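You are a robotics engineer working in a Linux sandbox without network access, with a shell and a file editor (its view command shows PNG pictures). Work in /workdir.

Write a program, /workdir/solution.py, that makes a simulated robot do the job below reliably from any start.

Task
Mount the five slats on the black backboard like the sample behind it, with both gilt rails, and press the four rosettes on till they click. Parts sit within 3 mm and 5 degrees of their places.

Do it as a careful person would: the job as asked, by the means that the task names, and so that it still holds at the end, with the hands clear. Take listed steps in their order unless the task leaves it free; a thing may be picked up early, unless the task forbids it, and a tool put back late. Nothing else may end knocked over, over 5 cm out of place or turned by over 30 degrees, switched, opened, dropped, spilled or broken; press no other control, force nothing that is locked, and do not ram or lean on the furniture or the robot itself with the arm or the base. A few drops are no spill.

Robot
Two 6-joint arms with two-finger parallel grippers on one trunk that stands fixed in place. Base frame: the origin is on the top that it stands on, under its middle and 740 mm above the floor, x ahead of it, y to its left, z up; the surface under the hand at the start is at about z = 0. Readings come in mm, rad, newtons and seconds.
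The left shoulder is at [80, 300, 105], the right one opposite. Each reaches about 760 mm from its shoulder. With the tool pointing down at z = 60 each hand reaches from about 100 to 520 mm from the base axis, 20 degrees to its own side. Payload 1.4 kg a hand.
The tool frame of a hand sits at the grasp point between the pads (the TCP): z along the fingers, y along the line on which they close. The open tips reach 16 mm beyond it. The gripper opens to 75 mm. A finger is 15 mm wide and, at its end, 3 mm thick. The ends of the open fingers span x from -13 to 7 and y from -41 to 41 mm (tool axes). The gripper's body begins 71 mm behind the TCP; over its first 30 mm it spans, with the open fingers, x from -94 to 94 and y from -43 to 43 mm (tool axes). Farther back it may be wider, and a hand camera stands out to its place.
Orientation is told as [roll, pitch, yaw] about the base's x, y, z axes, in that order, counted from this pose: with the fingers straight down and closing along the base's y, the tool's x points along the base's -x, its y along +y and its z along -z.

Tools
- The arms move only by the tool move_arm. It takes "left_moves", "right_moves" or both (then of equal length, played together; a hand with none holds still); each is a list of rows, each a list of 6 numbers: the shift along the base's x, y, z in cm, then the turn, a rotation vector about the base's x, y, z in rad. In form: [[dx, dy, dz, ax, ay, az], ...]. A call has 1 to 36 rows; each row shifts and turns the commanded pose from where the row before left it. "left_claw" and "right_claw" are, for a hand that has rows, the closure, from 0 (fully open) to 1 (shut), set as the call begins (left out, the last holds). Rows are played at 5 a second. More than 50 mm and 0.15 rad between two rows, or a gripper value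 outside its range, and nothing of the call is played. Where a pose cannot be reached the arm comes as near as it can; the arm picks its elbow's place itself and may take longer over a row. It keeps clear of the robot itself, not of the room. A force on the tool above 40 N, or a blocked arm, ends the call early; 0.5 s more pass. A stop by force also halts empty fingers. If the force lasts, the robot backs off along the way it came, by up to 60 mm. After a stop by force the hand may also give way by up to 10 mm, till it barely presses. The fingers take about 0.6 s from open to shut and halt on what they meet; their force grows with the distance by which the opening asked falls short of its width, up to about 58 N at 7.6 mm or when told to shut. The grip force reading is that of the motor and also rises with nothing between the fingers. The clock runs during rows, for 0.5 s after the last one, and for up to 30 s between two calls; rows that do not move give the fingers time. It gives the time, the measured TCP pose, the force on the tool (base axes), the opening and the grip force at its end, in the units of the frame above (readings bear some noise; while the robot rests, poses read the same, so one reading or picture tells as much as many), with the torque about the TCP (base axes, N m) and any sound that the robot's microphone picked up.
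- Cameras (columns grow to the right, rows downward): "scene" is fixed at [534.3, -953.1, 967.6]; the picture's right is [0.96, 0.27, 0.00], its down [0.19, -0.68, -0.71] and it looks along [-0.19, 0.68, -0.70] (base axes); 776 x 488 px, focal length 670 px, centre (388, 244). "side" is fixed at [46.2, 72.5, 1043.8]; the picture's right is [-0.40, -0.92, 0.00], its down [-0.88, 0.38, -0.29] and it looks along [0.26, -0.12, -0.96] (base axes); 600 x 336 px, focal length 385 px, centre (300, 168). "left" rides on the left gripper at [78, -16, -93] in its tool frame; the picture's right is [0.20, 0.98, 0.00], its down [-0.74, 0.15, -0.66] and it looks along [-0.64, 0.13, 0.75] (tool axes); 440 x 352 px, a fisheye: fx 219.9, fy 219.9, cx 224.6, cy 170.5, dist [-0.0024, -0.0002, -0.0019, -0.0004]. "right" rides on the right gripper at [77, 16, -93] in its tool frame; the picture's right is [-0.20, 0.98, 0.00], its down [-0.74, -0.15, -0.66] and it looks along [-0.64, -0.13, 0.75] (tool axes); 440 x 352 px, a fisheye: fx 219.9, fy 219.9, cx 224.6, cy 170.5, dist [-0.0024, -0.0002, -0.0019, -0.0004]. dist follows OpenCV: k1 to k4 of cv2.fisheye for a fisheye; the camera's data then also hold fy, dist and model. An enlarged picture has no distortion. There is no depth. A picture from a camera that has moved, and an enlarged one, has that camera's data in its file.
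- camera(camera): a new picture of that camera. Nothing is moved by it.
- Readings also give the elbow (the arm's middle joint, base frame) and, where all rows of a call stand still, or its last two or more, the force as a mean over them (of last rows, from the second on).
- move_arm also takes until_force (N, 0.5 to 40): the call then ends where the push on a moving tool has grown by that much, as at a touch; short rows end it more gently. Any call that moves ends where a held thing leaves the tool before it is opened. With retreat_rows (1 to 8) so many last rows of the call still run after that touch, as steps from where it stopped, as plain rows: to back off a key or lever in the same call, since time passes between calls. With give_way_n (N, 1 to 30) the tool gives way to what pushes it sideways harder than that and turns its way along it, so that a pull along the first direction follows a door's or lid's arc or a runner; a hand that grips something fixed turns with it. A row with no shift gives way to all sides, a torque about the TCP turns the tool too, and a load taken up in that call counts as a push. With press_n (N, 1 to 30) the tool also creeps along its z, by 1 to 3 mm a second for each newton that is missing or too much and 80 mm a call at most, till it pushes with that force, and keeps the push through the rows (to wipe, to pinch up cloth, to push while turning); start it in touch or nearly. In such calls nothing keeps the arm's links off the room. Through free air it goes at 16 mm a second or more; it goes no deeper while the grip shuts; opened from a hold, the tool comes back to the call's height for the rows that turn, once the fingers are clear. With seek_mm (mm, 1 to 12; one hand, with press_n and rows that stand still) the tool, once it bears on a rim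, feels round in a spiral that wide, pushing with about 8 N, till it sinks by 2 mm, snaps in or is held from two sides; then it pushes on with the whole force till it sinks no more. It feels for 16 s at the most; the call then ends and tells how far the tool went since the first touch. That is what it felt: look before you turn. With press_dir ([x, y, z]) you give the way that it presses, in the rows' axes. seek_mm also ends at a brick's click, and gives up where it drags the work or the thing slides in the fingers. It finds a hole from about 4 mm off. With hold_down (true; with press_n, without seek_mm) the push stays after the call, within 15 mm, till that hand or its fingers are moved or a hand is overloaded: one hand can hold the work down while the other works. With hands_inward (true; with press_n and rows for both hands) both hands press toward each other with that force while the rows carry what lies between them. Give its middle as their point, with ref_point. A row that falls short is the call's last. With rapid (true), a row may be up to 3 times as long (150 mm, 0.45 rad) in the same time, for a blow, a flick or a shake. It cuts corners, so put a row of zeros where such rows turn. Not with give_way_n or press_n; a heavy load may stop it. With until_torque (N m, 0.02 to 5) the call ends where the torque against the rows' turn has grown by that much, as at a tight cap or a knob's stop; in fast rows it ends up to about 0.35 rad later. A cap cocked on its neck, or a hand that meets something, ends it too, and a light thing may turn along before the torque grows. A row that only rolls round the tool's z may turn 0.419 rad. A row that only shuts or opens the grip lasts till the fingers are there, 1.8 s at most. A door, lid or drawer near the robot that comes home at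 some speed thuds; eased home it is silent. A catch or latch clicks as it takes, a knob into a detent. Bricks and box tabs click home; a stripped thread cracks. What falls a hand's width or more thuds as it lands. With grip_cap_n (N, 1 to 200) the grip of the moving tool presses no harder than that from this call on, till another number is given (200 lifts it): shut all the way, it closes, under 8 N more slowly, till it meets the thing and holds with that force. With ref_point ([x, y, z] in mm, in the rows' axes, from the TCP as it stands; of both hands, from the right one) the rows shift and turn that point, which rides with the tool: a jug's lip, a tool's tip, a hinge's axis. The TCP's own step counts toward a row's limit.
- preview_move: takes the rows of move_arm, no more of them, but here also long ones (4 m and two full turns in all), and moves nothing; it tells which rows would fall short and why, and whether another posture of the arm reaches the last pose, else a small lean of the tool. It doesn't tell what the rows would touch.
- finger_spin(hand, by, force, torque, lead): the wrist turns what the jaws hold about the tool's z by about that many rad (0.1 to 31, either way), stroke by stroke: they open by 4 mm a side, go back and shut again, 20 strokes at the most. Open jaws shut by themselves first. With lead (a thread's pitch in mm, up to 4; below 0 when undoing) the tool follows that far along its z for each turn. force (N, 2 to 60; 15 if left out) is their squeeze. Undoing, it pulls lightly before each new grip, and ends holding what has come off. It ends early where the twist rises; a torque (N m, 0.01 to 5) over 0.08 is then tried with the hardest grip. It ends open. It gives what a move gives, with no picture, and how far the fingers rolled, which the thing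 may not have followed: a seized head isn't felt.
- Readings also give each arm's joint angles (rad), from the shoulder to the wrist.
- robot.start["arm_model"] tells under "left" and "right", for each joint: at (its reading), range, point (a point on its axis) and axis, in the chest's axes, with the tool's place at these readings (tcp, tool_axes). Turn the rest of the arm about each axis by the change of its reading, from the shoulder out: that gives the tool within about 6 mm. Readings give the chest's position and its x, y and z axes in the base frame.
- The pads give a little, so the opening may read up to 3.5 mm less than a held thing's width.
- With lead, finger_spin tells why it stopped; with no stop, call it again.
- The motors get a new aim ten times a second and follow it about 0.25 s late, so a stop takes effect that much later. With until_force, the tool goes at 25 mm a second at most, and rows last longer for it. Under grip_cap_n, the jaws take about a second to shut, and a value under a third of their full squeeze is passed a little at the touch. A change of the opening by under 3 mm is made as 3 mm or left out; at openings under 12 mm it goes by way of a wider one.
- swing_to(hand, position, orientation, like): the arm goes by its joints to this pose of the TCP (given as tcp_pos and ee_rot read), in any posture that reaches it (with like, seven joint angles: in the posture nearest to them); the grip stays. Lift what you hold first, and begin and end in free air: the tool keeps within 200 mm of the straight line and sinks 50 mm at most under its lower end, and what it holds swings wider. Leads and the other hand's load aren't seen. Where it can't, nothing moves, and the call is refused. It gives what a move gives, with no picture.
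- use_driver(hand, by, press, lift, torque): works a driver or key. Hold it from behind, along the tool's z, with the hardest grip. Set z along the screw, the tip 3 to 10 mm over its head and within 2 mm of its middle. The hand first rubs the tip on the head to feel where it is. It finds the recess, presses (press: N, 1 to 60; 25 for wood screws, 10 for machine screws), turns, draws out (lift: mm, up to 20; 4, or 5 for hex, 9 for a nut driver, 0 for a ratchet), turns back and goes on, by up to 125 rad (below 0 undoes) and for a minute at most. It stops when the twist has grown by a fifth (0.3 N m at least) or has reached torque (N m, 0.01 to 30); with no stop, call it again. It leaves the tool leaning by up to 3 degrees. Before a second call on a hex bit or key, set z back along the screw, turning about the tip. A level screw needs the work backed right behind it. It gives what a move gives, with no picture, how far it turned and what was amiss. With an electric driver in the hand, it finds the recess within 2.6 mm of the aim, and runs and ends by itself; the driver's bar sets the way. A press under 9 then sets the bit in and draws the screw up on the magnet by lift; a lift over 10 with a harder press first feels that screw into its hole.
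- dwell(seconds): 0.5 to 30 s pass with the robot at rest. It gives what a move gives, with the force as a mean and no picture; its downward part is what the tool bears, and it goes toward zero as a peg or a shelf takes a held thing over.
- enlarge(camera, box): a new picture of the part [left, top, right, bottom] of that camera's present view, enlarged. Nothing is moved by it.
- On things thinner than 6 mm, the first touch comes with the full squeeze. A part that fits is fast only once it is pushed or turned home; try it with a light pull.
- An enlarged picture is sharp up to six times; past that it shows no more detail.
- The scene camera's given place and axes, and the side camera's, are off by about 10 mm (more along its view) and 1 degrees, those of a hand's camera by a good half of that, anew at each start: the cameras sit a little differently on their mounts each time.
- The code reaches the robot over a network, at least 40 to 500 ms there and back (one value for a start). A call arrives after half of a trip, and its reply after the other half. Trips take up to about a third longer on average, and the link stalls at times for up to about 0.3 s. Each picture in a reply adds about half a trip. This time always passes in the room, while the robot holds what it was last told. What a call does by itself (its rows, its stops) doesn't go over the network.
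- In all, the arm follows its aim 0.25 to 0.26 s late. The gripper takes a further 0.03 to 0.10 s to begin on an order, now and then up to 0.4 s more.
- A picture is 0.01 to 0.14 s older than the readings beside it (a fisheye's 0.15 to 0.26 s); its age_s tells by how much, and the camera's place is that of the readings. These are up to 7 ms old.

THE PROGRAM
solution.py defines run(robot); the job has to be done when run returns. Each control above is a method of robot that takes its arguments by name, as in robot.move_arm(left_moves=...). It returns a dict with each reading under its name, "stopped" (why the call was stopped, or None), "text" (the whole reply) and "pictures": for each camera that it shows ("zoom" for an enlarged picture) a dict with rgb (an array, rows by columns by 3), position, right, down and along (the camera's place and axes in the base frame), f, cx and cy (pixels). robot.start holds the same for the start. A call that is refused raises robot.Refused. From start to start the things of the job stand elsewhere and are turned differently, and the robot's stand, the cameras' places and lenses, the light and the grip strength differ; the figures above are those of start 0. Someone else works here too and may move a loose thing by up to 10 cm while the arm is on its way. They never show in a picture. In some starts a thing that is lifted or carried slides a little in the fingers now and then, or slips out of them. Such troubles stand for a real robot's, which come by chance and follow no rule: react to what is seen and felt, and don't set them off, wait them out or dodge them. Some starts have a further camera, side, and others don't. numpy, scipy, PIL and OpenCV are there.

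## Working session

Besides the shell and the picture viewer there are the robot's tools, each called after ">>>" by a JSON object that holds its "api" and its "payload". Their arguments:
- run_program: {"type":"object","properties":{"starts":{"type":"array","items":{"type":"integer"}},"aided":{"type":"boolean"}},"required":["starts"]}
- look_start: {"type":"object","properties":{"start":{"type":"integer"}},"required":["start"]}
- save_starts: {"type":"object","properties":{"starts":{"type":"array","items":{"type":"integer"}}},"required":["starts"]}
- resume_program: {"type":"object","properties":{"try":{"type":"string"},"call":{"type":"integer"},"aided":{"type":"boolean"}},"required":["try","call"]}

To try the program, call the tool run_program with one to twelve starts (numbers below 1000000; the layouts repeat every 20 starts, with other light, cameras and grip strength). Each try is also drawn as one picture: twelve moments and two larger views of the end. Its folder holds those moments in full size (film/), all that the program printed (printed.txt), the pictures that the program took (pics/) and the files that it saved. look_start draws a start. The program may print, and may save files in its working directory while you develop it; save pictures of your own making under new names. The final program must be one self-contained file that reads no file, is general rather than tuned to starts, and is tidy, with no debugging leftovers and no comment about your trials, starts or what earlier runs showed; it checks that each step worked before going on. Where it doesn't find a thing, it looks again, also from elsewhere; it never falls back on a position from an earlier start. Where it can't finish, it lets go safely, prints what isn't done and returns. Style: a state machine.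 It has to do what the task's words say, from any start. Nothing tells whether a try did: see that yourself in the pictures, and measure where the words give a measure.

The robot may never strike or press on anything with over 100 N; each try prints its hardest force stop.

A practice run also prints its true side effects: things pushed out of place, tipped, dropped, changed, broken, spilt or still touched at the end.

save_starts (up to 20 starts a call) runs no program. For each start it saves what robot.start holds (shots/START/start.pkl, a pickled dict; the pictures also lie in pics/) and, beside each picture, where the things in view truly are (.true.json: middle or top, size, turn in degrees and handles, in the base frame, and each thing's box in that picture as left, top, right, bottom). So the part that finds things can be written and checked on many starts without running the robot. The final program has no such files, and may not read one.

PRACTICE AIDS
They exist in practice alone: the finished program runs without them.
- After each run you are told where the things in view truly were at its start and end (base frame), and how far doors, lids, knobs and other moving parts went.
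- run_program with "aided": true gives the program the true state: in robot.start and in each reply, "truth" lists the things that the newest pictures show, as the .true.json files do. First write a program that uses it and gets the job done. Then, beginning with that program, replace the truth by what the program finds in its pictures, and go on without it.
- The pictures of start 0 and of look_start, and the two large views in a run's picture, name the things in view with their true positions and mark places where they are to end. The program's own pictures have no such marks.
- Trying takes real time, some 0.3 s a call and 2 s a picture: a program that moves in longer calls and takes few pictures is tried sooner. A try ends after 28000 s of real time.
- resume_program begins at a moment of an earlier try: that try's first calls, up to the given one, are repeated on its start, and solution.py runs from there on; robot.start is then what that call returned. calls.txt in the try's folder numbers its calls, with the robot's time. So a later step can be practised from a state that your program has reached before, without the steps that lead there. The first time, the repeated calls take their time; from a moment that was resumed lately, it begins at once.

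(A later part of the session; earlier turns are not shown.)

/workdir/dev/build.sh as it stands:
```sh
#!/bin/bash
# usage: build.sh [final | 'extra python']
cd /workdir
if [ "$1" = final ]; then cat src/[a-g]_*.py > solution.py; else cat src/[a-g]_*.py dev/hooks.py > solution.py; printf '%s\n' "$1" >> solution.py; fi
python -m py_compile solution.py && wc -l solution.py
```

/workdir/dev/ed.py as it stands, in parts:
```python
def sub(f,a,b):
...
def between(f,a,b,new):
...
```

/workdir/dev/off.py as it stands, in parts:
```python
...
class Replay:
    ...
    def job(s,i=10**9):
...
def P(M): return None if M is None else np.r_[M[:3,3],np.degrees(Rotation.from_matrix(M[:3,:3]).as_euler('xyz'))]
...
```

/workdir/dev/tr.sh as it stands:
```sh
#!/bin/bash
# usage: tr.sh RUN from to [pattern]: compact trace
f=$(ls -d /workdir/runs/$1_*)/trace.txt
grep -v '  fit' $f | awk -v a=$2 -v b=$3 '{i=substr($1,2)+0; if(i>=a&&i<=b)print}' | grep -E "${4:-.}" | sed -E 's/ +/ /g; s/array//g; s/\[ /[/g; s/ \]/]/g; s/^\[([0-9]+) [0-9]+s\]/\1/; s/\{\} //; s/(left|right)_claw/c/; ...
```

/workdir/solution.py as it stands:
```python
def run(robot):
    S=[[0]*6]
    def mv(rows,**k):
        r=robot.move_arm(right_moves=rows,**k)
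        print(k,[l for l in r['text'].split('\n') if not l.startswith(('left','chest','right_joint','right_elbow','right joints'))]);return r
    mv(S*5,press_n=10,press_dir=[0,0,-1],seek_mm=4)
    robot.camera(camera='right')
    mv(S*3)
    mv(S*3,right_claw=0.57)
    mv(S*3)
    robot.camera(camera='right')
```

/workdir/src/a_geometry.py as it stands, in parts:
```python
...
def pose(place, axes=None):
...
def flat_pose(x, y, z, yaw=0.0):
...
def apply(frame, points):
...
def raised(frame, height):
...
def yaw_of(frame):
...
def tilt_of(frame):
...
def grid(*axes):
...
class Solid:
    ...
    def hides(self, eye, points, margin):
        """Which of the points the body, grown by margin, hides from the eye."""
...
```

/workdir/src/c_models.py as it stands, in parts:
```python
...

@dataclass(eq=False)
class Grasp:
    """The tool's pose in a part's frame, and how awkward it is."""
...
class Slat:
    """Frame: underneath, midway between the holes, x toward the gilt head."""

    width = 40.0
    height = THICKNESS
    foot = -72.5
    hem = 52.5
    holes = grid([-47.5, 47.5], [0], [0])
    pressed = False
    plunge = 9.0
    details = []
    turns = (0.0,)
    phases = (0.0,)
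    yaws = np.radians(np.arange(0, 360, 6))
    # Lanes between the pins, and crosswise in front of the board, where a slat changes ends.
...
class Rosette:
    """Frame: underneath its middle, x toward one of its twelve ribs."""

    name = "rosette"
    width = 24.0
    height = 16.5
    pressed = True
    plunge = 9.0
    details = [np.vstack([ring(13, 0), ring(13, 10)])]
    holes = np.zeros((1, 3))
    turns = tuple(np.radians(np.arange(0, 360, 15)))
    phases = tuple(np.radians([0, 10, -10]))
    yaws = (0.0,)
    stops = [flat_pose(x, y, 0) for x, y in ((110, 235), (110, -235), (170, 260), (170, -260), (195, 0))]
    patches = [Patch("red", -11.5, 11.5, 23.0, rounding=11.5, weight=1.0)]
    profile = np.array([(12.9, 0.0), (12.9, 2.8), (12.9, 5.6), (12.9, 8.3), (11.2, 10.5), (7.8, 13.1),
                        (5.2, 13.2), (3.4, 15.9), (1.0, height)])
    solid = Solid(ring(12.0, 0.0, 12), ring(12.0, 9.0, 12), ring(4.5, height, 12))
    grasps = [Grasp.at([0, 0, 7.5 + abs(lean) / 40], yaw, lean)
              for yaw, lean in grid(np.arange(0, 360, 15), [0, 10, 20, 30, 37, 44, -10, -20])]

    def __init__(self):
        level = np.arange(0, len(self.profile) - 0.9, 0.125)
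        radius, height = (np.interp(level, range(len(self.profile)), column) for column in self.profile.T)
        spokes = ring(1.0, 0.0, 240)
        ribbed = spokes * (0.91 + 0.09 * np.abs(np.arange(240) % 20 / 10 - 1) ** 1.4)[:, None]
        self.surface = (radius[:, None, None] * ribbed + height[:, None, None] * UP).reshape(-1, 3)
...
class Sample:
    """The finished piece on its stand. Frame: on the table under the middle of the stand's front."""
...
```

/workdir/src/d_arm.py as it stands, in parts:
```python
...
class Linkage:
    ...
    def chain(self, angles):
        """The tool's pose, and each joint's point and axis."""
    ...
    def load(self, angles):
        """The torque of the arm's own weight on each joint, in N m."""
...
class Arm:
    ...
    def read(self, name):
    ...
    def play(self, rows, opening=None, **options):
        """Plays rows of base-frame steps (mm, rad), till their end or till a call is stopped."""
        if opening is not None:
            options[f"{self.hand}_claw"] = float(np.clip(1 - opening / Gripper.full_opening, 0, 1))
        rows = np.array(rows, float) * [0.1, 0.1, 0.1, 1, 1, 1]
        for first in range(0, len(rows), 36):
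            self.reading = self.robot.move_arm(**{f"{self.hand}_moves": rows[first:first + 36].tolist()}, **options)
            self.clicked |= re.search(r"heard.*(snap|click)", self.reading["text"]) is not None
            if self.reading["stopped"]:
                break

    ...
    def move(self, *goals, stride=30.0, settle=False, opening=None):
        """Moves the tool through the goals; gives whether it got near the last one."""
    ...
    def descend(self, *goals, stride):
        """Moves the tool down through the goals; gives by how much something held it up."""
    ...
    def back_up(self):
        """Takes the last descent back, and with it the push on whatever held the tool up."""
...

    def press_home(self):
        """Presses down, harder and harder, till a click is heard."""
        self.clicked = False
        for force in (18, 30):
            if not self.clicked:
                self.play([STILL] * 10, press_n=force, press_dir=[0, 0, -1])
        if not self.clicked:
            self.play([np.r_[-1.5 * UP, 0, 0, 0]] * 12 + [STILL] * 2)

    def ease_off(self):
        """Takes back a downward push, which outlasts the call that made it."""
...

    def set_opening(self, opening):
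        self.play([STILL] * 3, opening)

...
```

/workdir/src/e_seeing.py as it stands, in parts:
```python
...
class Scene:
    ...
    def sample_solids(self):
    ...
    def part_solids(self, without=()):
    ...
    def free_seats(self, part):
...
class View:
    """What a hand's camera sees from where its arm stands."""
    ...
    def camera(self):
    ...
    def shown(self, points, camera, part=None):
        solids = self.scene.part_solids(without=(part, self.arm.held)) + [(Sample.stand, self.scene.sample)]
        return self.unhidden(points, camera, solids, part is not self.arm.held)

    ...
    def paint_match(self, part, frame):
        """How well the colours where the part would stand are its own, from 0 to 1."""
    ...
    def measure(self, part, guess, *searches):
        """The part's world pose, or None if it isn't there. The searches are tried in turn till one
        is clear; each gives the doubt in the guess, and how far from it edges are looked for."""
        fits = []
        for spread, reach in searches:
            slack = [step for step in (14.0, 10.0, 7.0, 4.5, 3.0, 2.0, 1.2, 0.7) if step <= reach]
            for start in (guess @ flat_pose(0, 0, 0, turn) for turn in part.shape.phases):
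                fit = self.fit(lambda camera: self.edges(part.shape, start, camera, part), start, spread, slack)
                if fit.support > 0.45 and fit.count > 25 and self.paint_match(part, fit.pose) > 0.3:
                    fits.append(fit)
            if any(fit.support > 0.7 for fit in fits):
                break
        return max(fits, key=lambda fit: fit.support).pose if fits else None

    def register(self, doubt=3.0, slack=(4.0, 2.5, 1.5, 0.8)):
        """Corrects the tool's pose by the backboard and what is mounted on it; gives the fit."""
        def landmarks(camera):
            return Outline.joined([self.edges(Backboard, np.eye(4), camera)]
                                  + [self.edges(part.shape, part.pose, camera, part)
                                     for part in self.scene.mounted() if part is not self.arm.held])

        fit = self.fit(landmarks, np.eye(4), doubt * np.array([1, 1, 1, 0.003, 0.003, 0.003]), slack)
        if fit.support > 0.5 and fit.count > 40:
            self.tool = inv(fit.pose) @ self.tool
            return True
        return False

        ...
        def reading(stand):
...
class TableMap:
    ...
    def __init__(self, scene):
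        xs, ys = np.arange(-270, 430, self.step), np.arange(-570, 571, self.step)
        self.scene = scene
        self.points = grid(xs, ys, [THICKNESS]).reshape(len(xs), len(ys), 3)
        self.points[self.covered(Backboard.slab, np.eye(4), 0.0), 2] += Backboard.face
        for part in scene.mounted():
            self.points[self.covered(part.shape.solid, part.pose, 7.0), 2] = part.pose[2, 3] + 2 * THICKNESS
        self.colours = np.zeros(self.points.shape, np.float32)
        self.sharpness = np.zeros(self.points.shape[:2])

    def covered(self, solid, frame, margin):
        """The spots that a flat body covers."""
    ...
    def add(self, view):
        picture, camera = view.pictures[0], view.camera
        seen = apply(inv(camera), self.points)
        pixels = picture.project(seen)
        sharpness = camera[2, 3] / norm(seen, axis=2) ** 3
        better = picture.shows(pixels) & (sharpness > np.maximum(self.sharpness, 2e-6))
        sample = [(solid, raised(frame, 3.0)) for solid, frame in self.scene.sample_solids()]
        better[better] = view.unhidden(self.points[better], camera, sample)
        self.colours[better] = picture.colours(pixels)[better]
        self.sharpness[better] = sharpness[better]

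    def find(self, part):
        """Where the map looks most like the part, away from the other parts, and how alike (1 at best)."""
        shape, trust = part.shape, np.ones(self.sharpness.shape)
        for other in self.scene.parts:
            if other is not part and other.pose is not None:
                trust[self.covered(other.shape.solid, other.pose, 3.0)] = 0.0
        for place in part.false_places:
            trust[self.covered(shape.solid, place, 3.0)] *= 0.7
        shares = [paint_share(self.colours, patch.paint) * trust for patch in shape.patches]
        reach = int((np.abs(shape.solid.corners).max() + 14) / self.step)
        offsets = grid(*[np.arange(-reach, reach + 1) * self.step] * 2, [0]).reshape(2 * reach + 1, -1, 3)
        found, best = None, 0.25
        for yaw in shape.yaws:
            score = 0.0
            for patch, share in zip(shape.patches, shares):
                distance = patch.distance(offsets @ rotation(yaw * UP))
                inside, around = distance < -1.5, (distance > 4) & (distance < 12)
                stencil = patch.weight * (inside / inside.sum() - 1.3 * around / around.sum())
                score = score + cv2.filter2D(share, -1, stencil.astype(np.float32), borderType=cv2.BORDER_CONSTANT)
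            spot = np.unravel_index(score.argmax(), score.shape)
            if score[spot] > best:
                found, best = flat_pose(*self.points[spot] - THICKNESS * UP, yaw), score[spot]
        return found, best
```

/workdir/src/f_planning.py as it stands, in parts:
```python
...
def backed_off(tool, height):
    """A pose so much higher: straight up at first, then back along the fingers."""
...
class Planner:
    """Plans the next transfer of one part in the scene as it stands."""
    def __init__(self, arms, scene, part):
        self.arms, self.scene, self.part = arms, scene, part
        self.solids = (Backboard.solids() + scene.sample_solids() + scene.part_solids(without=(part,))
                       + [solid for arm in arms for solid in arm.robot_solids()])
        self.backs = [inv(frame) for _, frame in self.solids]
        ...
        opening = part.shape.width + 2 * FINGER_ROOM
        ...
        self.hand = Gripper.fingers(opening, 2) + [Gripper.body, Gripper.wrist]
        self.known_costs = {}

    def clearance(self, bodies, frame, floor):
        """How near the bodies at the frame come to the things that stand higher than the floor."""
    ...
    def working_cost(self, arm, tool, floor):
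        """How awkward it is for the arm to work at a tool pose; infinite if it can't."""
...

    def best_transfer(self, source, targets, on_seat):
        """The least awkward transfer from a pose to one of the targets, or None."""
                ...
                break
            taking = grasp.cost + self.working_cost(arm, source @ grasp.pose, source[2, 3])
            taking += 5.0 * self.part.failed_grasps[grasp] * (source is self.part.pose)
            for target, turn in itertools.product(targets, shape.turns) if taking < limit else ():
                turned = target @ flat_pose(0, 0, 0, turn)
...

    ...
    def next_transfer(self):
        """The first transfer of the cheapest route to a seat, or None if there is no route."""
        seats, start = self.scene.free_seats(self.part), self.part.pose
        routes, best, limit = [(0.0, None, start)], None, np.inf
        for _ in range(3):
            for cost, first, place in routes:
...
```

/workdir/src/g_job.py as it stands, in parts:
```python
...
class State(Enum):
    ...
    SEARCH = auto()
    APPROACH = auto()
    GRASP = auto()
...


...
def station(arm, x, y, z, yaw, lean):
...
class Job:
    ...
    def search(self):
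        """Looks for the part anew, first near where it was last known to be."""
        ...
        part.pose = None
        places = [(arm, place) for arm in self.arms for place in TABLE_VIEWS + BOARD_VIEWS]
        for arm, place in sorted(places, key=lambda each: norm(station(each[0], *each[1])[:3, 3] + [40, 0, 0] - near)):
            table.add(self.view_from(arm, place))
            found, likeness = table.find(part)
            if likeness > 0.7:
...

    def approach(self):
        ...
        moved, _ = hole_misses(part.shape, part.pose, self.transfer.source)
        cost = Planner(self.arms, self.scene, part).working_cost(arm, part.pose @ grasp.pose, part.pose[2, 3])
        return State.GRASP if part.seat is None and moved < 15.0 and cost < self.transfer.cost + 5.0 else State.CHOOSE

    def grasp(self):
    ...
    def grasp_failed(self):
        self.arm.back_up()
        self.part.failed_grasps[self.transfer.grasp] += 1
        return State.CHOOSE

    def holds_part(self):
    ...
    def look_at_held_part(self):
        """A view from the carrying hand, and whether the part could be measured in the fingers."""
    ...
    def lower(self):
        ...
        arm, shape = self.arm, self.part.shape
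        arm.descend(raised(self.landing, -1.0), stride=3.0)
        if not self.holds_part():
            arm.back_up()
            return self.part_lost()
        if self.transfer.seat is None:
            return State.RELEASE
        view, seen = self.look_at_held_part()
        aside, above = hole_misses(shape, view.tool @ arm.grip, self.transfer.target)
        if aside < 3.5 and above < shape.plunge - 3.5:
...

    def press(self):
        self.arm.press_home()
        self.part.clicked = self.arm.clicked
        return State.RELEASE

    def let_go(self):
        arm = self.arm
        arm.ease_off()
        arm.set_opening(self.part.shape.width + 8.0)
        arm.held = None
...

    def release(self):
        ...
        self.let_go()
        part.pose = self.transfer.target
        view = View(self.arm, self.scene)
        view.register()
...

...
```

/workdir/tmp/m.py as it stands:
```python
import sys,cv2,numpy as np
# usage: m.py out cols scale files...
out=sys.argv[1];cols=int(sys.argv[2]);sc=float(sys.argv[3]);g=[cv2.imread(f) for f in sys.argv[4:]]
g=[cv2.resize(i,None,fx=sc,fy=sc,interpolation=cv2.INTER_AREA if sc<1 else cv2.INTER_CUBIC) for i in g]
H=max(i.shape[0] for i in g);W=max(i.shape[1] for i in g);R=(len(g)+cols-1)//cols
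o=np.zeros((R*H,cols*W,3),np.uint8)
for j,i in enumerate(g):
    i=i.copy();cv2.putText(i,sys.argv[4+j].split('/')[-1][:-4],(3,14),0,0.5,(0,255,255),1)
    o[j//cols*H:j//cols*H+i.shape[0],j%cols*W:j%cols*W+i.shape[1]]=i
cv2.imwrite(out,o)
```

```bash
cd /workdir && cat dev/ed.py && cat > tmp/e.py <<'E'
exec(open('dev/ed.py').read())
between('d','    def press_home(self):','    def set_opening','''    def feel_in(self, force):
        """Lowers the tool, feels round for the hole if it lands on a rim, and pushes with the force."""
        self.play([STILL] * 5, press_n=force, press_dir=[0, 0, -1], seek_mm=4)

    def press_home(self):
        """Presses down, harder and harder, till a click is heard."""
        for force in (20, 30):
            if not self.clicked:
                self.feel_in(force)
        if not self.clicked:
            self.play([np.r_[-1.5 * UP, 0, 0, 0]] * 36, until_force=36)

''')
sub('d','''            self.clicked |= re.search(r"heard.*(snap|click)", self.reading["text"]) is not None
''','''            for sound in re.findall(r"snap|click|pop", " ".join(re.findall(r"heard:.*", self.reading["text"]))):
                self.clicked = sound != "pop"
''')
sub('g','''        arm.descend(raised(self.landing, -1.0), stride=3.0)
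        if not self.holds_part():
''','''        arm.clicked = False
        if self.transfer.seat is not None and (shape.pressed or self.lowerings > 0):
            arm.feel_in(12 if shape.pressed else 8)
        else:
            arm.descend(raised(self.landing, -1.0), stride=3.0)
        if not self.holds_part():
''')
sub('g','''        if self.transfer.seat is None:
            return State.RELEASE
        view, seen = self.look_at_held_part()
''','''        if self.transfer.seat is None or arm.clicked:
            return State.RELEASE
        view, _ = self.look_at_held_part()
''')
sub('g','''        arm.back_up()
        self.lowerings += 1
''','''        arm.back_up()
        arm.move(raised(self.landing, shape.plunge + 12.0), stride=10.0)
        self.lowerings += 1
''')
sub('g','''        self.part.clicked = self.arm.clicked
        return State.RELEASE
''','''        return State.RELEASE
''')
sub('g','''        arm.ease_off()
''','')
sub('g','''        part.pose = self.transfer.target
        view = View''','''        part.pose, part.clicked = self.transfer.target, self.arm.clicked
        view = View''')
between('g','        places = [(arm, place) for arm in self.arms for place in TABLE_VIEWS + BOARD_VIEWS]','            found, likeness','''        places = sorted(itertools.product(self.arms, TABLE_VIEWS + BOARD_VIEWS),
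                        key=lambda each: norm(station(each[0], *each[1])[:3, 3] + [40, 0, 0] - near))
        at_hand = [View(arm, self.scene) for arm in self.arms if arm not in self.parked]
        for view in itertools.chain(at_hand, itertools.starmap(self.view_from, places)):
            table.add(view)
''')
sub('g','''        cost = Planner(self.arms, self.scene, part).working_cost(arm, part.pose @ grasp.pose, part.pose[2, 3])
''','''        cost = Planner(self.arms, self.scene, part).taking_cost(arm, grasp, levelled(part.pose))
''')
sub('e','''        self.colours = np.zeros(self.points.shape, np.float32)
''','''        self.colours = np.zeros(self.points.shape, np.float32)
        self.slopes = np.zeros(self.points.shape)
''')
sub('e','''        self.sharpness[better] = sharpness[better]
''','''        self.sharpness[better] = sharpness[better]
        sights = self.points[better] - camera[:3, 3]
        self.slopes[better] = sights * [1, 1, 0] / sights[:, 2:]
''')
sub('e','''        for place in part.false_places:
            trust[self.covered(shape.solid, place, 3.0)] *= 0.7
''','''        trust *= 0.7 ** np.maximum(sum(self.covered(shape.solid, place, 3.0) for place in part.false_places) - 1, 0)
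''')
sub('e','''                found, best = flat_pose(*self.points[spot] - THICKNESS * UP, yaw), score[spot]
''','''                place = self.points[spot] + self.slopes[spot] * (shape.paint_height - THICKNESS)
                found, best = flat_pose(*place - THICKNESS * UP, yaw), score[spot]
''')
sub('c','''    height = THICKNESS
    foot = -72.5''','''    height = THICKNESS
    paint_height = THICKNESS
    foot = -72.5''')
sub('c','''    height = THICKNESS
    holes = grid([-148''','''    height = THICKNESS
    paint_height = 7.0
    holes = grid([-148''')
sub('c','''    height = 16.5
''','''    height = 16.5
    paint_height = 7.0
''')
sub('c','7.5 + abs(lean) / 40','8.3 + abs(lean) / 50')
sub('e','''        solids = self.scene.part_solids(without=(part, self.arm.held)) + [(Sample.stand, self.scene.sample)]
''','''        solids = self.scene.part_solids(without=(part, self.arm.held)) + self.scene.sample_solids()
''')
sub('e','''                if fit.support > 0.45 and fit.count > 25 and self.paint_match(part, fit.pose) > 0.3:
''','''                clear = fit.support > 0.45 and fit.count > 25
                if clear and fit.pose[2, 3] > -TABLE_DOUBT and self.paint_match(part, fit.pose) > 0.3:
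''')
sub('e','''@dataclass(eq=False)
class Part:''','''TABLE_DOUBT = 6.5


def levelled(frame):
    """A measured pose, put flat on the table if that is where it lies."""
    lies = abs(frame[2, 3]) < TABLE_DOUBT and tilt_of(frame) < 0.05
    return flat_pose(*frame[:2, 3], 0.0, yaw_of(frame)) if lies else frame


@dataclass(eq=False)
class Part:''')
sub('f','''    def best_transfer(self, source, targets, on_seat):''','''    def taking_cost(self, arm, grasp, source):
        """How awkward it is to take the part from a pose; the sample should not hide it from the camera."""
        tool = source @ grasp.pose
        eye, corners = (backed_off(tool, 30.0) @ arm.eye)[:3, 3], apply(source, self.part.shape.solid.corners)
        hidden = [solid.hides(apply(inv(frame), eye), apply(inv(frame), corners), -3.0)
                  for solid, frame in self.scene.sample_solids()]
        return grasp.cost + self.working_cost(arm, tool, source[2, 3]) + 20 * np.any(hidden, axis=0).mean()

    def best_transfer(self, source, targets, on_seat):''')
sub('f','''            taking = grasp.cost + self.working_cost(arm, source @ grasp.pose, source[2, 3])
            taking += 5.0 * self.part.failed_grasps[grasp] * (source is self.part.pose)
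''','''            taking = self.taking_cost(arm, grasp, source)
            taking += 5.0 * self.part.failed_grasps[grasp] * (source is self.start)
''')
sub('f','''        self.known_costs = {}
''','''        self.known_costs = {}
        self.start = levelled(part.pose)
''')
sub('f','''        seats, start = self.scene.free_seats(self.part), self.part.pose
        routes, best, limit = [(0.0, None, start)], None, np.inf
''','''        seats = self.scene.free_seats(self.part)
        routes, best, limit = [(0.0, None, self.start)], None, np.inf
''')
E
python tmp/e.py && dev/build.sh "_RESUME='/workdir/tmp/r17/job_213_choose.pkl'" && mkdir -p tmp/r17 && cp runs/010_start17/start.pkl tmp/r17/ && python - <<'E'
import pickle
d=pickle.load(open('/workdir/runs/010_start17/job_213_choose.pkl','rb')); d['sample'][0,3]=241.7
pickle.dump(d,open('/workdir/tmp/r17/job_213_choose.pkl','wb'))
E
```

```text
def sub(f,a,b):
    f='/workdir/src/'+[n for n in __import__('os').listdir('/workdir/src') if n.startswith(f+'_')][0]
    s=open(f).read(); assert s.count(a)==1,(f,a[:60],s.count(a)); open(f,'w').write(s.replace(a,b))
def between(f,a,b,new):
    f='/workdir/src/'+[n for n in __import__('os').listdir('/workdir/src') if n.startswith(f+'_')][0]
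    s=open(f).read(); assert s.count(a)==1,(f,a[:60],s.count(a)); i=s.index(a); j=s.index(b,i+1) if b else len(s); open(f,'w').write(s[:i]+new+s[j:])
1710 solution.py
```

>>> {"api": "resume_program", "payload": {"try": "runs/010_start17", "call": 317}}

```text
start 17: the program ran to its end; ended at 1448 s after 251 calls; force stops 0; side effects: none; picture: runs/016_start17/film.png
truly, at the start (base frame, mm): small red slat middle [231.0, -394.0, 6.0], turned -70.0 degrees; small blue slat middle [196.0, 143.0, 6.0], turned -88.0 degrees; small purple slat middle [308.0, -286.0, 6.0], turned -85.0 degrees; small green slat middle [232.0, 307.0, 6.0], turned -86.0 degrees; small orange slat middle [284.0, 206.0, 6.0], turned -92.0 degrees; gilt rail middle [429.0, 104.0, 6.0], turned -88.0 degrees; gilt rail middle [449.0, -257.0, 6.0], turned -86.0 degrees; red rosette middle [477.0, 79.0, 9.0], turned -27.0 degrees; red rosette middle [484.0, 199.0, 9.0], turned 80.0 degrees; red rosette middle [532.0, -265.0, 9.0], turned -66.0 degrees; red rosette middle [588.0, -286.0, 9.0], turned 97.0 degrees; brass thumb nut middle [414.0, -478.0, 8.0], turned 90.0 degrees; medium butterfly key middle [319.0, -477.0, 11.0], turned -86.0 degrees; brass thumb nut middle [414.0, -541.0, 8.0], turned 90.0 degrees; large butterfly key middle [214.0, -477.0, 11.0], turned -95.0 degrees; black backboard middle [279.0, -62.0, 29.0], turned -90.0 degrees
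truly, at the end (base frame, mm): small red slat middle [266.0, 47.0, 26.0], turned -90.0 degrees; small blue slat middle [273.0, -8.0, 26.0], turned -90.0 degrees; small purple slat middle [277.0, -62.0, 26.0], turned -90.0 degrees; small green slat middle [272.0, -115.0, 26.0], turned -90.0 degrees; small orange slat middle [267.0, -169.0, 26.0], turned -90.0 degrees; gilt rail middle [199.0, -62.0, 38.0], turned -90.0 degrees; gilt rail middle [294.0, -62.0, 38.0], turned -90.0 degrees; red rosette middle [294.0, -210.0, 53.0], turned -25.0 degrees; red rosette middle [294.0, 86.0, 53.0], turned 79.0 degrees; red rosette middle [199.0, -210.0, 53.0], turned -65.0 degrees; red rosette middle [199.0, 86.0, 53.0], turned 173.0 degrees; large butterfly key middle [214.0, -477.0, 11.0], turned -95.0 degrees; medium butterfly key middle [319.0, -477.0, 11.0], turned -86.0 degrees; pale batten middle [264.0, -543.0, 9.0], turned -89.0 degrees; brass thumb nut middle [414.0, -478.0, 8.0], turned 90.0 degrees; brass thumb nut middle [414.0, -541.0, 8.0], turned 90.0 degrees
```

```bash
cd /workdir && cat > dev/sum.sh <<'E'
#!/bin/bash
# usage: sum.sh RUN : one line per transfer
f=$(ls -d /workdir/runs/$1_*)/trace.txt
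python - $f <<'P'
import sys,re
out=[];cur=''
for l in open(sys.argv[1]):
    m=re.match(r'\[(\d+) (\d+)s\] (.*)',l.rstrip())
    if not m: out.append(l.rstrip()); continue
    i,t,s=m.groups(); s=re.sub(r'\s+',' ',s.replace('array','')).strip()
    w=s.split(' ')[0]
    if w=='CHOOSE':
        out.append(cur);cur=f'{i}'
    elif w=='plan':
        n=re.findall(r'-?\d+\.?\d*',s)
        name=s.split(' ')[1]
        cur+=f' {name} NONE' if 'None' in s else f" {name} {'L' if 'left' in s else 'R'}({float(n[0]):.0f},{float(n[1]):.0f} y{float(n[3]):.0f} l{float(n[4]):.0f})->({float(n[6]):.0f},{float(n[7]):.0f} y{float(n[12]):.0f}){'' if 'True' in s else '~'} c{n[-1]}:"
    elif w.isupper(): cur+=' '+{'APPROACH':'Ap','GRASP':'G','CARRY':'C','ALIGN':'Al','LOWER':'Lo','PRESS':'Pr','RELEASE':'Re'}.get(w,w)
    elif w=='note': cur+='!' if 'SEATED' in s else ''
    elif w=='find': cur+=' f'+s.split('=')[-1]
    elif w=='measure' and 'None' in s: cur+='?'
    elif w=='register' and 'False' in s: cur+='r'
    elif w=='board' and 'False' in s: cur+=' B?'
    elif w=='sample': cur+=' '+s[7:].replace("'",'')
    elif w=='misses': cur+='.'
    elif w=='mv':
        h=re.findall(r'heard: ([a-z, ]+)',s)
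        if h: cur+='<'+h[0].strip()+'>'
        if re.search('stopped|reach|short',s) and 'sank' not in s: cur+='{'+s[s.rfind(']')+1:][:90]+'}' if 'first touch' not in s else '{'+s[s.find('first touch')+12:][:110]+'}'
    elif w=='Traceback': out.append(s)
out.append(cur+f' end {t}s');print('\n'.join(o for o in out if o))
P
E
chmod +x dev/sum.sh; dev/sum.sh 016
```

```text
2 rosette L(231,267 y0 l10)->(48,148 y0) c1.1: Ap G C Al... Lo<snap> Re
29 rosette L(51,149 y-105 l-0)->(-48,148 y0) c0.1: Ap!
32 rosette R(218,153 y0 l37)->(110,-235 y0)~ c5.1: Ap? SEARCH f70 f70 f70 f70 f70 f70 f70 f70 f70 f70 f70 f70 f70 f82
70 rosette R(324,-231 y15 l20)->(-48,148 y75) c4.2: Ap? SEARCH f69 f69 f69 f69 f69 f69 f84
89 rosette R(223,142 y0 l37)->(110,-235 y0)~ c13.1: Ap G C Alr.r. Lo Re
109 rosette R(113,-235 y0 l0)->(48,-148 y0) c0.0: Ap G C Al.. Lo. Al..... Lo. Al.... Lo<snap> Re!
167 rosette R(276,-206 y-60 l-0)->(-48,-148 y0) c8.3: Ap
170 rosette R(283,-212 y77 l38)->(110,-235 y-0)~ c3.8: Ap G C Al.. Lo Rer
194 rosette R(110,-235 y-75 l0)->(-48,-148 y0) c0.1: Ap G C Al... Lo<snap> Re!
220 rosette R(334,-228 y0 l20)->(-48,148 y75) c2.0: Ap G C Al.. Lo<snap> Re!
242 INSPECT.?.?.
250 FINISH end 1448s
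```

```bash
cd /workdir && W=190 dev/tr.sh 016 22 38; echo; W=190 dev/tr.sh 016 66 75; echo; W=190 dev/tr.sh 016 86 166 | cut -c1-250; grep -h 'first touch' runs/016*/trace.txt | cut -c1-330
```

```text
22 mv l 20 [292.9, 90.2, 73.4] w 22.5 F [0.1, -0.2, -0.1] 
24 measure rosette [47.4 149.6 56.0 0.4 -0.7 -9.4] d [0.0 0.0 -0.1 0.1 -0.1 -9.7] paint 97 sup [71, 74, 88]
24 register True 81 [0.7 -0.8 1.2] [0.1 0.5 -0.0]
24 misses [0.5 0.8 -0.2]
24 LOWER rosette
25 mv l 5 {'press_n': 12, 'press_dir': [0, 0, -1], 'seek_mm': 4} [294.3, 89.4, 60.8] w 22.5 F [0.1, 0.5, 6.4] stopped in row 5 (left hand): it sank and bears again, or is held from two sides
25 RELEASE rosette
26 mv l 3 {'c': 0.5} [294.5, 89.1, 60.9] w 32.5 F [0.0, 0.2, -0.1] 
27 mv l 6 [290.9, 90.4, 86.2] w 32.5 F [-0.4, 1.1, -2.1] 
28 register True 82 [2.1 -0.5 0.0] [-0.0 0.6 -0.1]
29 measure rosette [50.3 148. 43.6 0.0 0.2 -9.9] d [2.8 -0. -0.3 0.0 0.2 -9.9] paint 98 sup [91, 91, 90]
29 note rosette loose
29 CHOOSE rosette
29 plan rosette ('left', 'pick', ([50.6, 148.9, 62.9]), ([-105. , -0.0, -0.2]), 'to', ([-47.5, 148. , 44. , 0. , 0. , 105.]), ([0., -0., 0.]), True, 0.1)
29 APPROACH rosette
30 mv l 24 {'c': 0.5} [298.5, 87.7, 90.4] w 35.5 F [2.1, -1.7, 0.6] 
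31 register True 70 [2.6 -0.1 1.] [-0.1 0.2 0.2]
32 measure rosette [49.2 147.6 44.4 0.1 0.1 -10.3] d [-1.1 -0.3 0.8 0.0 -0.0 -10.3] paint 91 sup [76, 74, 75]
32 note rosette SEATED
32 CHOOSE rosette
32 plan rosette ('right', 'pick', ([217.5, 153. , 17.2]), ([0., 37., 0.]), 'to', ([110., -235., 0., 0., 0., 0.]), ([0., 37., 0.]), False, 5.1)
32 APPROACH rosette
33 mv l 21 [249.7, 274.5, 103.0] w 35.5 F [2.0, -0.7, 1.2] 
34 mv r 25 {'c': 0.5} [453.7, 88.8, 56.4] w 35.0 F [-0.3, -0.2, 0.4] 
36 measure rosette None d None paint None sup [22, 22, 21, 30, 39, 28]
36 SEARCH rosette
37 find rosette [235.8 138.6 0. 0. 0. 0.] likeness=70
38 mv r 7 [390.4, 90.3, 88.3] w 35.0 F [3.3, 4.9, 1.1] 

66 mv r 7 [387.0, -358.0, 97.8] w 75.0 F [3.9, -0.2, 0.9] 
67 mv r 6 {'c': 0.0} [379.4, -359.4, 111.1] w 75.0 F [-2.1, 0.6, -0.8] 
68 find rosette [235.8 138.6 0. 0. 0. 0.] likeness=70
69 mv r 9 {'c': 0.0} [269.6, -351.1, 107.4] w 75.0 F [1.5, 0.1, 0.9] 
70 find rosette [328.4 -229.8 0. 0. 0. 0.] likeness=82
70 CHOOSE rosette
70 plan rosette ('right', 'pick', ([323.9, -231.1, 18.6]), ([15., 20., 0.]), 'to', ([-47.5, 148. , 44. , 0. , 0. , 60.]), ([75., 20., -0.]), True, 4.2)
70 APPROACH rosette
71 mv r 16 {'c': 0.5} [565.8, -296.0, 50.7] w 35.0 F [-4.7, -0.0, -1.0] 
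73 measure rosette None d None paint None sup [94, 74, 93, 93, 94, 93]
73 SEARCH rosette
74 find rosette [326.7 -224.0 0. 0. 0. 0.] likeness=69
75 mv r 11 [387.8, -295.5, 84.5] w 35.0 F [0.5, -0.3, -0.0] 

86 find rosette [221.2 129.6 0. 0. 0. 0.] likeness=69
87 mv r 12 [247.3, -401.8, 103.5] w 75.0 F [-1.4, 1.2, -0.9] 
88 mv l 14 {'c': 0.0} [370.4, 49.6, 103.1] w 75.0 F [-2.4, 2.2, -1.1] 
89 find rosette [230.6 141.9 0. 0. 0. 0.] likeness=84
89 CHOOSE rosette
89 plan rosette ('right', 'pick', ([223.2, 141.9, 17.2]), ([0., 37., 0.]), 'to', ([110., -235., 0., 0., 0., 0.]), ([0., 37., 0.]), False, 13.1)
89 APPROACH rosette
90 mv l 11 [250.9, 272.4, 100.1] w 75.0 F [2.1, -1.2, 0.6] 
91 mv r 24 {'c': 0.5} [462.6, 80.1, 57.2] w 35.0 F [-0.2, -0.5, 0.0] 
93 measure rosette [230.9 138.8 -2.6 -0.0 -0.0 3.1] d [0.3 -3.0 -2.6 -0.0 -0.0 3.1] paint 98 sup [84, 85, 82]
93 note rosette loose
93 GRASP rosette
94 mv r 25 [474.7, 76.2, 18.9] w 35.0 F [-0.3, -0.2, 0.8] 
96 measure rosette [230.8 139.5 -3.2 -0.3 -0.0 6.7] d [-0.1 0.6 -0.5 -0.2 0.0 6.7] paint 89 sup [85, 87, 85]
97 mv r 3 {'c': 1.0} [474.7, 74.6, 18.6] w 22.8 F [1.2, 1.6, 1.4] 
97 CARRY rosette
98 mv r 8 [390.9, 75.0, 85.8] w 22.8 F [1.9, 2.5, 0.1] 
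99 mv r 36 [337.9, -297.7, 48.1] w 22.8 F [-0.2, 0.0, 0.2] 
99 ALIGN rosette
101 measure rosette [91.6 -236.7 33.7 -0.3 0.8 -10.2] d [-0.9 -0.0 0.4 -0.1 0.6 -10.1] paint 88 sup [82, 82, 88]
101 register False 27 [0. 0. 0.] [-0. -0. -0.]
101 misses [-18.3 -1.7 23.2]
102 mv r 21 [354.9, -295.1, 23.4] w 22.8 F [-0.5, 0.0, -0.0] 
104 measure rosette [109.9 -233.7 10.1 0.6 0.1 -10.6] d [0.4 0.0 -0.1 0.4 0.1 -10.6] paint 86 sup [84, 85, 87]
104 register False 61 [0. 0. 0.] [0. 0. -0.]
104 misses [-0.0 1.2 -0.3]
104 LOWER rosette
105 mv r 23 [356.9, -296.6, 13.4] w 22.8 F [0.8, 0.0, 1.5] 
105 RELEASE rosette
106 mv r 3 {'c': 0.5} [357.0, -295.4, 13.2] w 31.8 F [-0.1, 0.0, 0.6] 
107 mv r 7 [341.7, -296.5, 39.1] w 31.8 F [1.1, 0.8, -0.9] 
108 register True 71 [0.9 1.3 1.3] [-0.1 0.0 -0.0]
109 measure rosette [114.1 -235.1 0.7 -0.0 -0.1 -9.3] d [4.1 -0.1 0.7 -0.0 -0.1 -9.3] paint 97 sup [83, 84, 85]
109 note rosette loose
109 CHOOSE rosette
109 plan rosette ('right', 'pick', ([113.0, -235.0, 20.0]), ([0. , 0.1, -0.1]), 'to', ([47.5, -148. , 44. , 0. , 0. , 0.]), ([0., -0., 0.]), True, 0.0)
109 APPROACH rosette
110 mv r 6 [342.5, -296.1, 85.5] w 31.8 F [0.2, 0.3, -1.4] 
111 mv r 13 {'c': 0.5} [361.4, -296.2, 54.4] w 34.8 F [0.5, 0.1, 1.2] 
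113 measure rosette [112.7 -235.8 -1.2 -0.1 -0.0 3.5] d [-1.4 -0.7 -1.9 -0.0 0.0 3.5] paint 97 sup [85, 85, 85]
113 note rosette loose
113 GRASP rosette
114 mv r 25 [363.6, -297.9, 15.8] w 34.8 F [0.1, -0.2, 1.8] 
116 measure rosette [112.8 -234.6 -0.8 -0.2 0.0 3.5] d [0.1 1.1 0.3 -0.1 0.1 3.5] paint 90 sup [92, 92, 69]
117 mv r 20 [360.1, -295.3, 16.0] w 34.8 F [0.5, -0.5, 1.3] 
119 measure rosette [113.1 -234.7 -0.4 -0.4 0.1 3.4] d [0.3 -0.0 0.4 -0.1 0.1 3.4] paint 87 sup [90, 87, 66]
120 mv r 3 {'c': 1.0} [360.0, -295.4, 16.0] w 22.8 F [-1.0, -0.2, 0.8] 
120 CARRY rosette
121 mv r 6 [359.3, -295.4, 81.8] w 22.8 F [0.6, -0.0, -1.0] 
122 mv r 26 [294.3, -211.9, 90.3] w 22.8 F [0.2, 0.0, -0.4] 
122 ALIGN rosette
124 measure rosette [46.1 -149.0 72.3 -0.6 0.7 2.5] d [-0.0 -0.1 0.0 -0.8 0.6 2.7] paint 93 sup [99, 96, 65]
124 register True 78 [2.3 0.6 0.4] [0.3 0.4 0.0]
124 misses [0.8 -0.2 15.2]
125 mv r 21 [294.1, -210.8, 75.6] w 22.8 F [0.4, -0.3, 0.6] 
127 measure rosette [46.6 -147.7 57.7 -0.5 -0.3 3.0] d [-0. 0.0 -0. -0.0 0.3 2.9] paint 93 sup [94, 92, 66]
127 register True 75 [1.3 0.1 0.5] [0.2 0.2 -0.2]
127 misses [0.3 0.4 0.7]
127 LOWER rosette
128 mv r 5 {'press_n': 12, 'press_dir': [0, 0, -1], 'seek_mm': 4} [294.2, -210.7, 69.0] w 22.8 F [-0.2, -0.5, 9.7] the right tool went since the first touch: [0.3, -0.1, 0.0]
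130 measure rosette [46.2 -147.7 51.6 0.2 -0.0 2.0] d [-0.2 0.0 0.3 0.1 -0.1 2.8] paint 93 sup [96, 94, 73]
130 register True 76 [0.7 -0.0 1.0] [0.3 0.3 -0.1]
130 misses [-0.6 0.3 8.7]
131 mv r 2 [294.2, -210.7, 69.0] w 22.8 F [-0.0, -0.7, 9.7] 
132 mv r 4 [294.5, -210.7, 69.5] w 22.8 F [-2.7, -1.0, -0.7] 
132 ALIGN rosette
134 measure rosette [47.0 -147.9 52.4 -0.9 -0.4 3.9] d [0.1 -0.0 -0.1 -0.3 -0.0 3.0] paint 92 sup [96, 92, 64]
134 register True 80 [0.4 0.3 0.0] [0.3 0.4 -0.1]
134 misses [-0.1 0.5 -4.9]
135 mv r 20 [298.6, -211.8, 73.1] w 22.8 F [0.7, 0.2, 0.0] 
137 measure rosette [51.3 -148.8 56.0 -0.9 -0.8 2.7] d [-0.0 -0.0 0.0 -0.4 0.2 2.5] paint 93 sup [93, 92, 71]
137 register True 79 [0.7 0.7 0.3] [0.2 0.3 -0.0]
137 misses [4.4 -0. -1.1]
138 mv r 20 [293.3, -212.2, 74.3] w 22.8 F [-0.5, -0.2, 0.0] 
140 measure rosette [45.5 -148.6 56.8 -0.2 0.0 3.1] d [0.0 -0.0 -0. 0.1 0.1 2.8] paint 92 sup [94, 90, 73]
140 register True 76 [1.3 -0.2 0.4] [0.3 0.2 -0.3]
140 misses [-0.6 -0.7 -0.1]
141 mv r 20 [295.4, -210.9, 74.6] w 22.8 F [0.3, 0.2, -0.1] 
143 measure rosette [48.0 -147.7 57.1 1.2 -1.3 4.8] d [0.1 0.0 -0.1 1.5 -1.0 4.7] paint 92 sup [96, 96, 71]
143 register True 78 [0.7 0.6 0.5] [0.2 0.3 -0.0]
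143 misses [1.2 1.0 0.2]
144 mv r 20 [293.6, -211.6, 72.7] w 22.8 F [1.1, 0.4, -0.1] 
146 measure rosette [46.2 -148.6 55.1 -0.4 0.0 3.9] d [0.0 -0.0 -0.1 -0.1 0.3 3.7] paint 92 sup [91, 89, 55]
146 register True 75 [1.2 0.3 0.2] [0.2 0.3 -0.1]
146 misses [-0.2 -0.1 -2.0]
146 LOWER rosette
147 mv r 5 {'press_n': 12, 'press_dir': [0, 0, -1], 'seek_mm': 4} [294.0, -210.9, 68.9] w 22.8 F [-0.1, -0.4, 9.8] the right tool went since the first touch: [0.2, 0.0, 0.0]
149 measure rosette [46.0 -148.2 51.4 -0.5 0.2 3.7] d [0. -0.0 0.0 -0.5 -0.2 3.8] paint 93 sup [93, 92, 69]
149 register True 78 [0.8 -0.1 0.7] [0.4 0.3 -0.3]
149 misses [-0.6 -0.2 8.2]
150 mv r 2 [294.1, -211.0, 68.9] w 22.8 F [0.5, -0.0, 10.2] 
151 mv r 4 [291.4, -212.1, 69.4] w 22.8 F [-0.9, -0.4, -0.1] 
151 ALIGN rosette
153 measure rosette [43.2 -149.2 51.9 -1.4 0.8 3.4] d [-0.1 -0.0 0.2 -0.5 -0.0 3.2] paint 92 sup [92, 88, 65]
153 register True 73 [0.6 -0.2 1.0] [0.2 0.4 -0.2]
153 misses [-3.6 -1.3 -4.5]
154 mv r 20 [302.9, -209.8, 72.1] w 22.8 F [-0.3, -0.0, -0.6] 
156 measure rosette [55.9 -146.7 55.1 -0.6 -1.8 3.4] d [0.0 -0. -0.0 -0.3 0.5 3.0] paint 92 sup [88, 87, 58]
156 register True 81 [1.2 0.4 0.4] [0.2 0.4 0.1]
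156 misses [9.6 1.8 -1.8]
157 mv r 20 [292.8, -212.0, 73.6] w 22.8 F [-0.2, -0.3, -0.6] 
159 measure rosette [45.0 -148.9 56.0 -0.6 0.0 2.6] d [-0.1 -0.0 0.1 -0.1 0.2 3.0] paint 93 sup [96, 92, 69]
159 register True 73 [1.3 0.2 0.6] [0.2 0.2 -0.1]
159 misses [-1.1 -0.6 -0.8]
160 mv r 20 [293.9, -211.9, 74.5] w 22.8 F [0.9, 0.1, 0.1] 
162 measure rosette [46.0 -148.9 57.1 -0.5 -0.2 3.0] d [0.0 0. -0.0 -0.2 -0.0 3.0] paint 93 sup [98, 96, 66]
162 register True 76 [0.9 0.6 0.7] [0.2 0.2 -0.]
162 misses [-0.5 -0.2 0.3]
162 LOWER rosette
163 mv r 5 {'press_n': 12, 'press_dir': [0, 0, -1], 'seek_mm': 4} [295.7, -211.8, 60.8] w 22.8 F [0.8, 0.0, 4.6] stopped in row 5 (right hand): it sank and bears again, or is held from two s
163 RELEASE rosette
164 mv r 3 {'c': 0.5} [295.9, -210.7, 61.2] w 32.8 F [0.3, 0.2, 0.6] 
165 mv r 6 [294.6, -211.8, 85.6] w 32.8 F [0.1, 0.6, -1.6] 
166 register True 81 [1.5 1.0 0.2] [0.3 0.3 0.0]
[25 837s]    mv l 5 {'press_n': 12, 'press_dir': [0, 0, -1], 'seek_mm': 4} [294.3, 89.4, 60.8] w 22.5 F [0.16, 0.52, 6.42] stopped in row 5 (left hand): it sank and bears again, or is held from two sides; the commanded pose is now the measured one the left tool went since the first touch: [-0.1, 0.4, -1.0] | heard: snap | stoppe
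[128 1125s]    mv r 5 {'press_n': 12, 'press_dir': [0, 0, -1], 'seek_mm': 4} [294.2, -210.7, 69.0] w 22.8 F [-0.25, -0.56, 9.75]  the right tool went since the first touch: [0.3, -0.1, 0.0]
[147 1176s]    mv r 5 {'press_n': 12, 'press_dir': [0, 0, -1], 'seek_mm': 4} [294.0, -210.9, 68.9] w 22.8 F [-0.12, -0.48, 9.83]  the right tool went since the first touch: [0.2, 0.0, 0.0]
[163 1205s]    mv r 5 {'press_n': 12, 'press_dir': [0, 0, -1], 'seek_mm': 4} [295.7, -211.8, 60.8] w 22.8 F [0.81, 0.08, 4.62] stopped in row 5 (right hand): it sank and bears again, or is held from two sides; the commanded pose is now the measured one the right tool went since the first touch: [0.1, -0.2, -0.5] | heard: snap | 
[216 1363s]    mv r 5 {'press_n': 12, 'press_dir': [0, 0, -1], 'seek_mm': 4} [199.9, -212.1, 62.3] w 22.8 F [0.03, 0.05, 6.54] stopped in row 5 (right hand): it sank and bears again, or is held from two sides; the commanded pose is now the measured one the right tool went since the first touch: [0.0, 0.3, -1.0] | heard: snap | s
[238 1418s]    mv r 5 {'press_n': 12, 'press_dir': [0, 0, -1], 'seek_mm': 4} [201.2, 82.3, 67.6] w 22.5 F [0.01, -0.24, 7.32] stopped in row 5 (right hand): it sank and bears again, or is held from two sides; the commanded pose is now the measured one the right tool went since the first touch: [1.0, 1.3, -9.0] | heard: snap | st
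```

```bash
cd /workdir && grep -E '^\[(24|25|127|128|146|147|237|238) ' runs/016*/trace.txt | grep -E 'LOWER|mv' | cut -c1-100; cat > solution.py <<'E'
def run(robot):
    S=[[0]*6]
    def mv(rows,**k):
        r=robot.move_arm(right_moves=rows,**k)
        print(k,[l for l in r['text'].split('\n') if not l.startswith(('left','chest','right_joint','right_elbow','right joints','right_ft','right_width','right_grip'))]);return r
    print(robot.start['time_s'])
    mv(S*5,press_n=12,press_dir=[0,0,-1],seek_mm=9)
    mv(S*3)
E
```

```text
[24 831s] LOWER rosette
[25 837s]    mv l 5 {'press_n': 12, 'press_dir': [0, 0, -1], 'seek_mm': 4} [294.3, 89.4, 60.8] w 22.
[127 1106s] LOWER rosette
[128 1125s]    mv r 5 {'press_n': 12, 'press_dir': [0, 0, -1], 'seek_mm': 4} [294.2, -210.7, 69.0] w
[146 1156s] LOWER rosette
[147 1176s]    mv r 5 {'press_n': 12, 'press_dir': [0, 0, -1], 'seek_mm': 4} [294.0, -210.9, 68.9] w
[237 1410s] LOWER rosette
[238 1418s]    mv r 5 {'press_n': 12, 'press_dir': [0, 0, -1], 'seek_mm': 4} [201.2, 82.3, 67.6] w 2
```

>>> {"api": "resume_program", "payload": {"try": "runs/016_start17", "call": 444}}

```text
start 17: the program ran to its end; ended at 1127 s after 2 calls; force stops 0; side effects: sp rosette0 is still touched; picture: runs/017_start17/film.png
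truly, at the start (base frame, mm): small red slat middle [231.0, -394.0, 6.0], turned -70.0 degrees; small blue slat middle [196.0, 143.0, 6.0], turned -88.0 degrees; small purple slat middle [308.0, -286.0, 6.0], turned -85.0 degrees; small green slat middle [232.0, 307.0, 6.0], turned -86.0 degrees; small orange slat middle [284.0, 206.0, 6.0], turned -92.0 degrees; gilt rail middle [429.0, 104.0, 6.0], turned -88.0 degrees; gilt rail middle [449.0, -257.0, 6.0], turned -86.0 degrees; red rosette middle [477.0, 79.0, 9.0], turned -27.0 degrees; red rosette middle [484.0, 199.0, 9.0], turned 80.0 degrees; red rosette middle [532.0, -265.0, 9.0], turned -66.0 degrees; red rosette middle [588.0, -286.0, 9.0], turned 97.0 degrees; brass thumb nut middle [414.0, -478.0, 8.0], turned 90.0 degrees; medium butterfly key middle [319.0, -477.0, 11.0], turned -86.0 degrees; brass thumb nut middle [414.0, -541.0, 8.0], turned 90.0 degrees; large butterfly key middle [214.0, -477.0, 11.0], turned -95.0 degrees; black backboard middle [279.0, -62.0, 29.0], turned -90.0 degrees
truly, at the end (base frame, mm): small red slat middle [266.0, 47.0, 26.0], turned -90.0 degrees; small blue slat middle [273.0, -8.0, 26.0], turned -90.0 degrees; small purple slat middle [277.0, -63.0, 26.0], turned -90.0 degrees; small green slat middle [272.0, -115.0, 26.0], turned -90.0 degrees; small orange slat middle [267.0, -170.0, 26.0], turned -90.0 degrees; gilt rail middle [199.0, -62.0, 38.0], turned -90.0 degrees; gilt rail middle [294.0, -63.0, 38.0], turned -90.0 degrees; red rosette middle [292.0, -210.0, 61.0], turned -26.0 degrees; red rosette middle [294.0, 86.0, 53.0], turned 79.0 degrees; red rosette middle [532.0, -265.0, 9.0], turned -66.0 degrees; red rosette middle [588.0, -286.0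, 9.0], turned 97.0 degrees; black backboard middle [279.0, -62.0, 29.0], turned -90.0 degrees; medium butterfly key middle [319.0, -477.0, 11.0], turned -86.0 degrees; large butterfly key middle [214.0, -477.0, 11.0], turned -95.0 degrees; brass thumb nut middle [414.0, -478.0, 8.0], turned 90.0 degrees; pale batten middle [264.0, -543.0, 9.0], turned -89.0 degrees
1106.8
{'press_n': 12, 'press_dir': [0, 0, -1], 'seek_mm': 9} ['time_s: 1125.2', 'right_tcp_pos: [293.3, -212.0, 68.5]', 'right_ee_rot: [0.06, -0.028, 0.004]', 'right_mean force: [0.13, -0.46, 9.78]', 'the right tool went since the first touch: [-0.3, -0.9, -0.1]']
{} ['time_s: 1126.8', 'right_tcp_pos: [293.3, -212.2, 68.5]', 'right_ee_rot: [0.06, -0.028, 0.004]', 'right_mean force: [1.9, 0.35, 10.47]']
```

```bash
cd /workdir && cat > tmp/t.py <<'E'
exec(open('dev/off.py').read())
R=Replay('016')
j=R.job(125)
for p in j.scene.parts: print(p.shape.name,P(p.pose))
E
python tmp/t.py; ls runs/016_start17/ov | grep -E '^(124|127|028|029)_'; python tmp/m.py tmp/a.png 1 1.0 $(ls runs/016_start17/ov/124_*.jpg | tail -1) $(ls runs/016_start17/ov/127_*.jpg | tail -1)
```

```text
red slat [ -0.17 108.67  19.43   0.15   0.12  -0.04]
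orange slat [   0.34 -107.58   20.07    0.04    0.24   -0.24]
blue slat [ 0.78 53.86 19.19 -0.07 -0.29 -0.14]
green slat [  0.96 -53.92  18.63  -0.05  -0.07   0.11]
purple slat [ 0.21 -0.36 19.59  0.09  0.13 -0.3 ]
gilt rail [-47.05  -0.22  31.4    0.01   0.08  90.  ]
gilt rail [48.64 -0.17 32.29 -0.02  0.05 89.99]
rosette [ 49.25 147.62  44.     0.     0.   -10.36]
rosette [ 114.12 -235.1     0.76   -0.12   -0.13    0.  ]
rosette [ 276. -207.    0.    0.    0.    0.]
rosette [ 339. -228.    0.    0.    0.    0.]
028_022.jpg
029_023.jpg
029_024.jpg
029_025.jpg
124_069.jpg
124_070.jpg
124_071.jpg
124_072.jpg
127_073.jpg
127_074.jpg
127_075.jpg
127_076.jpg
```

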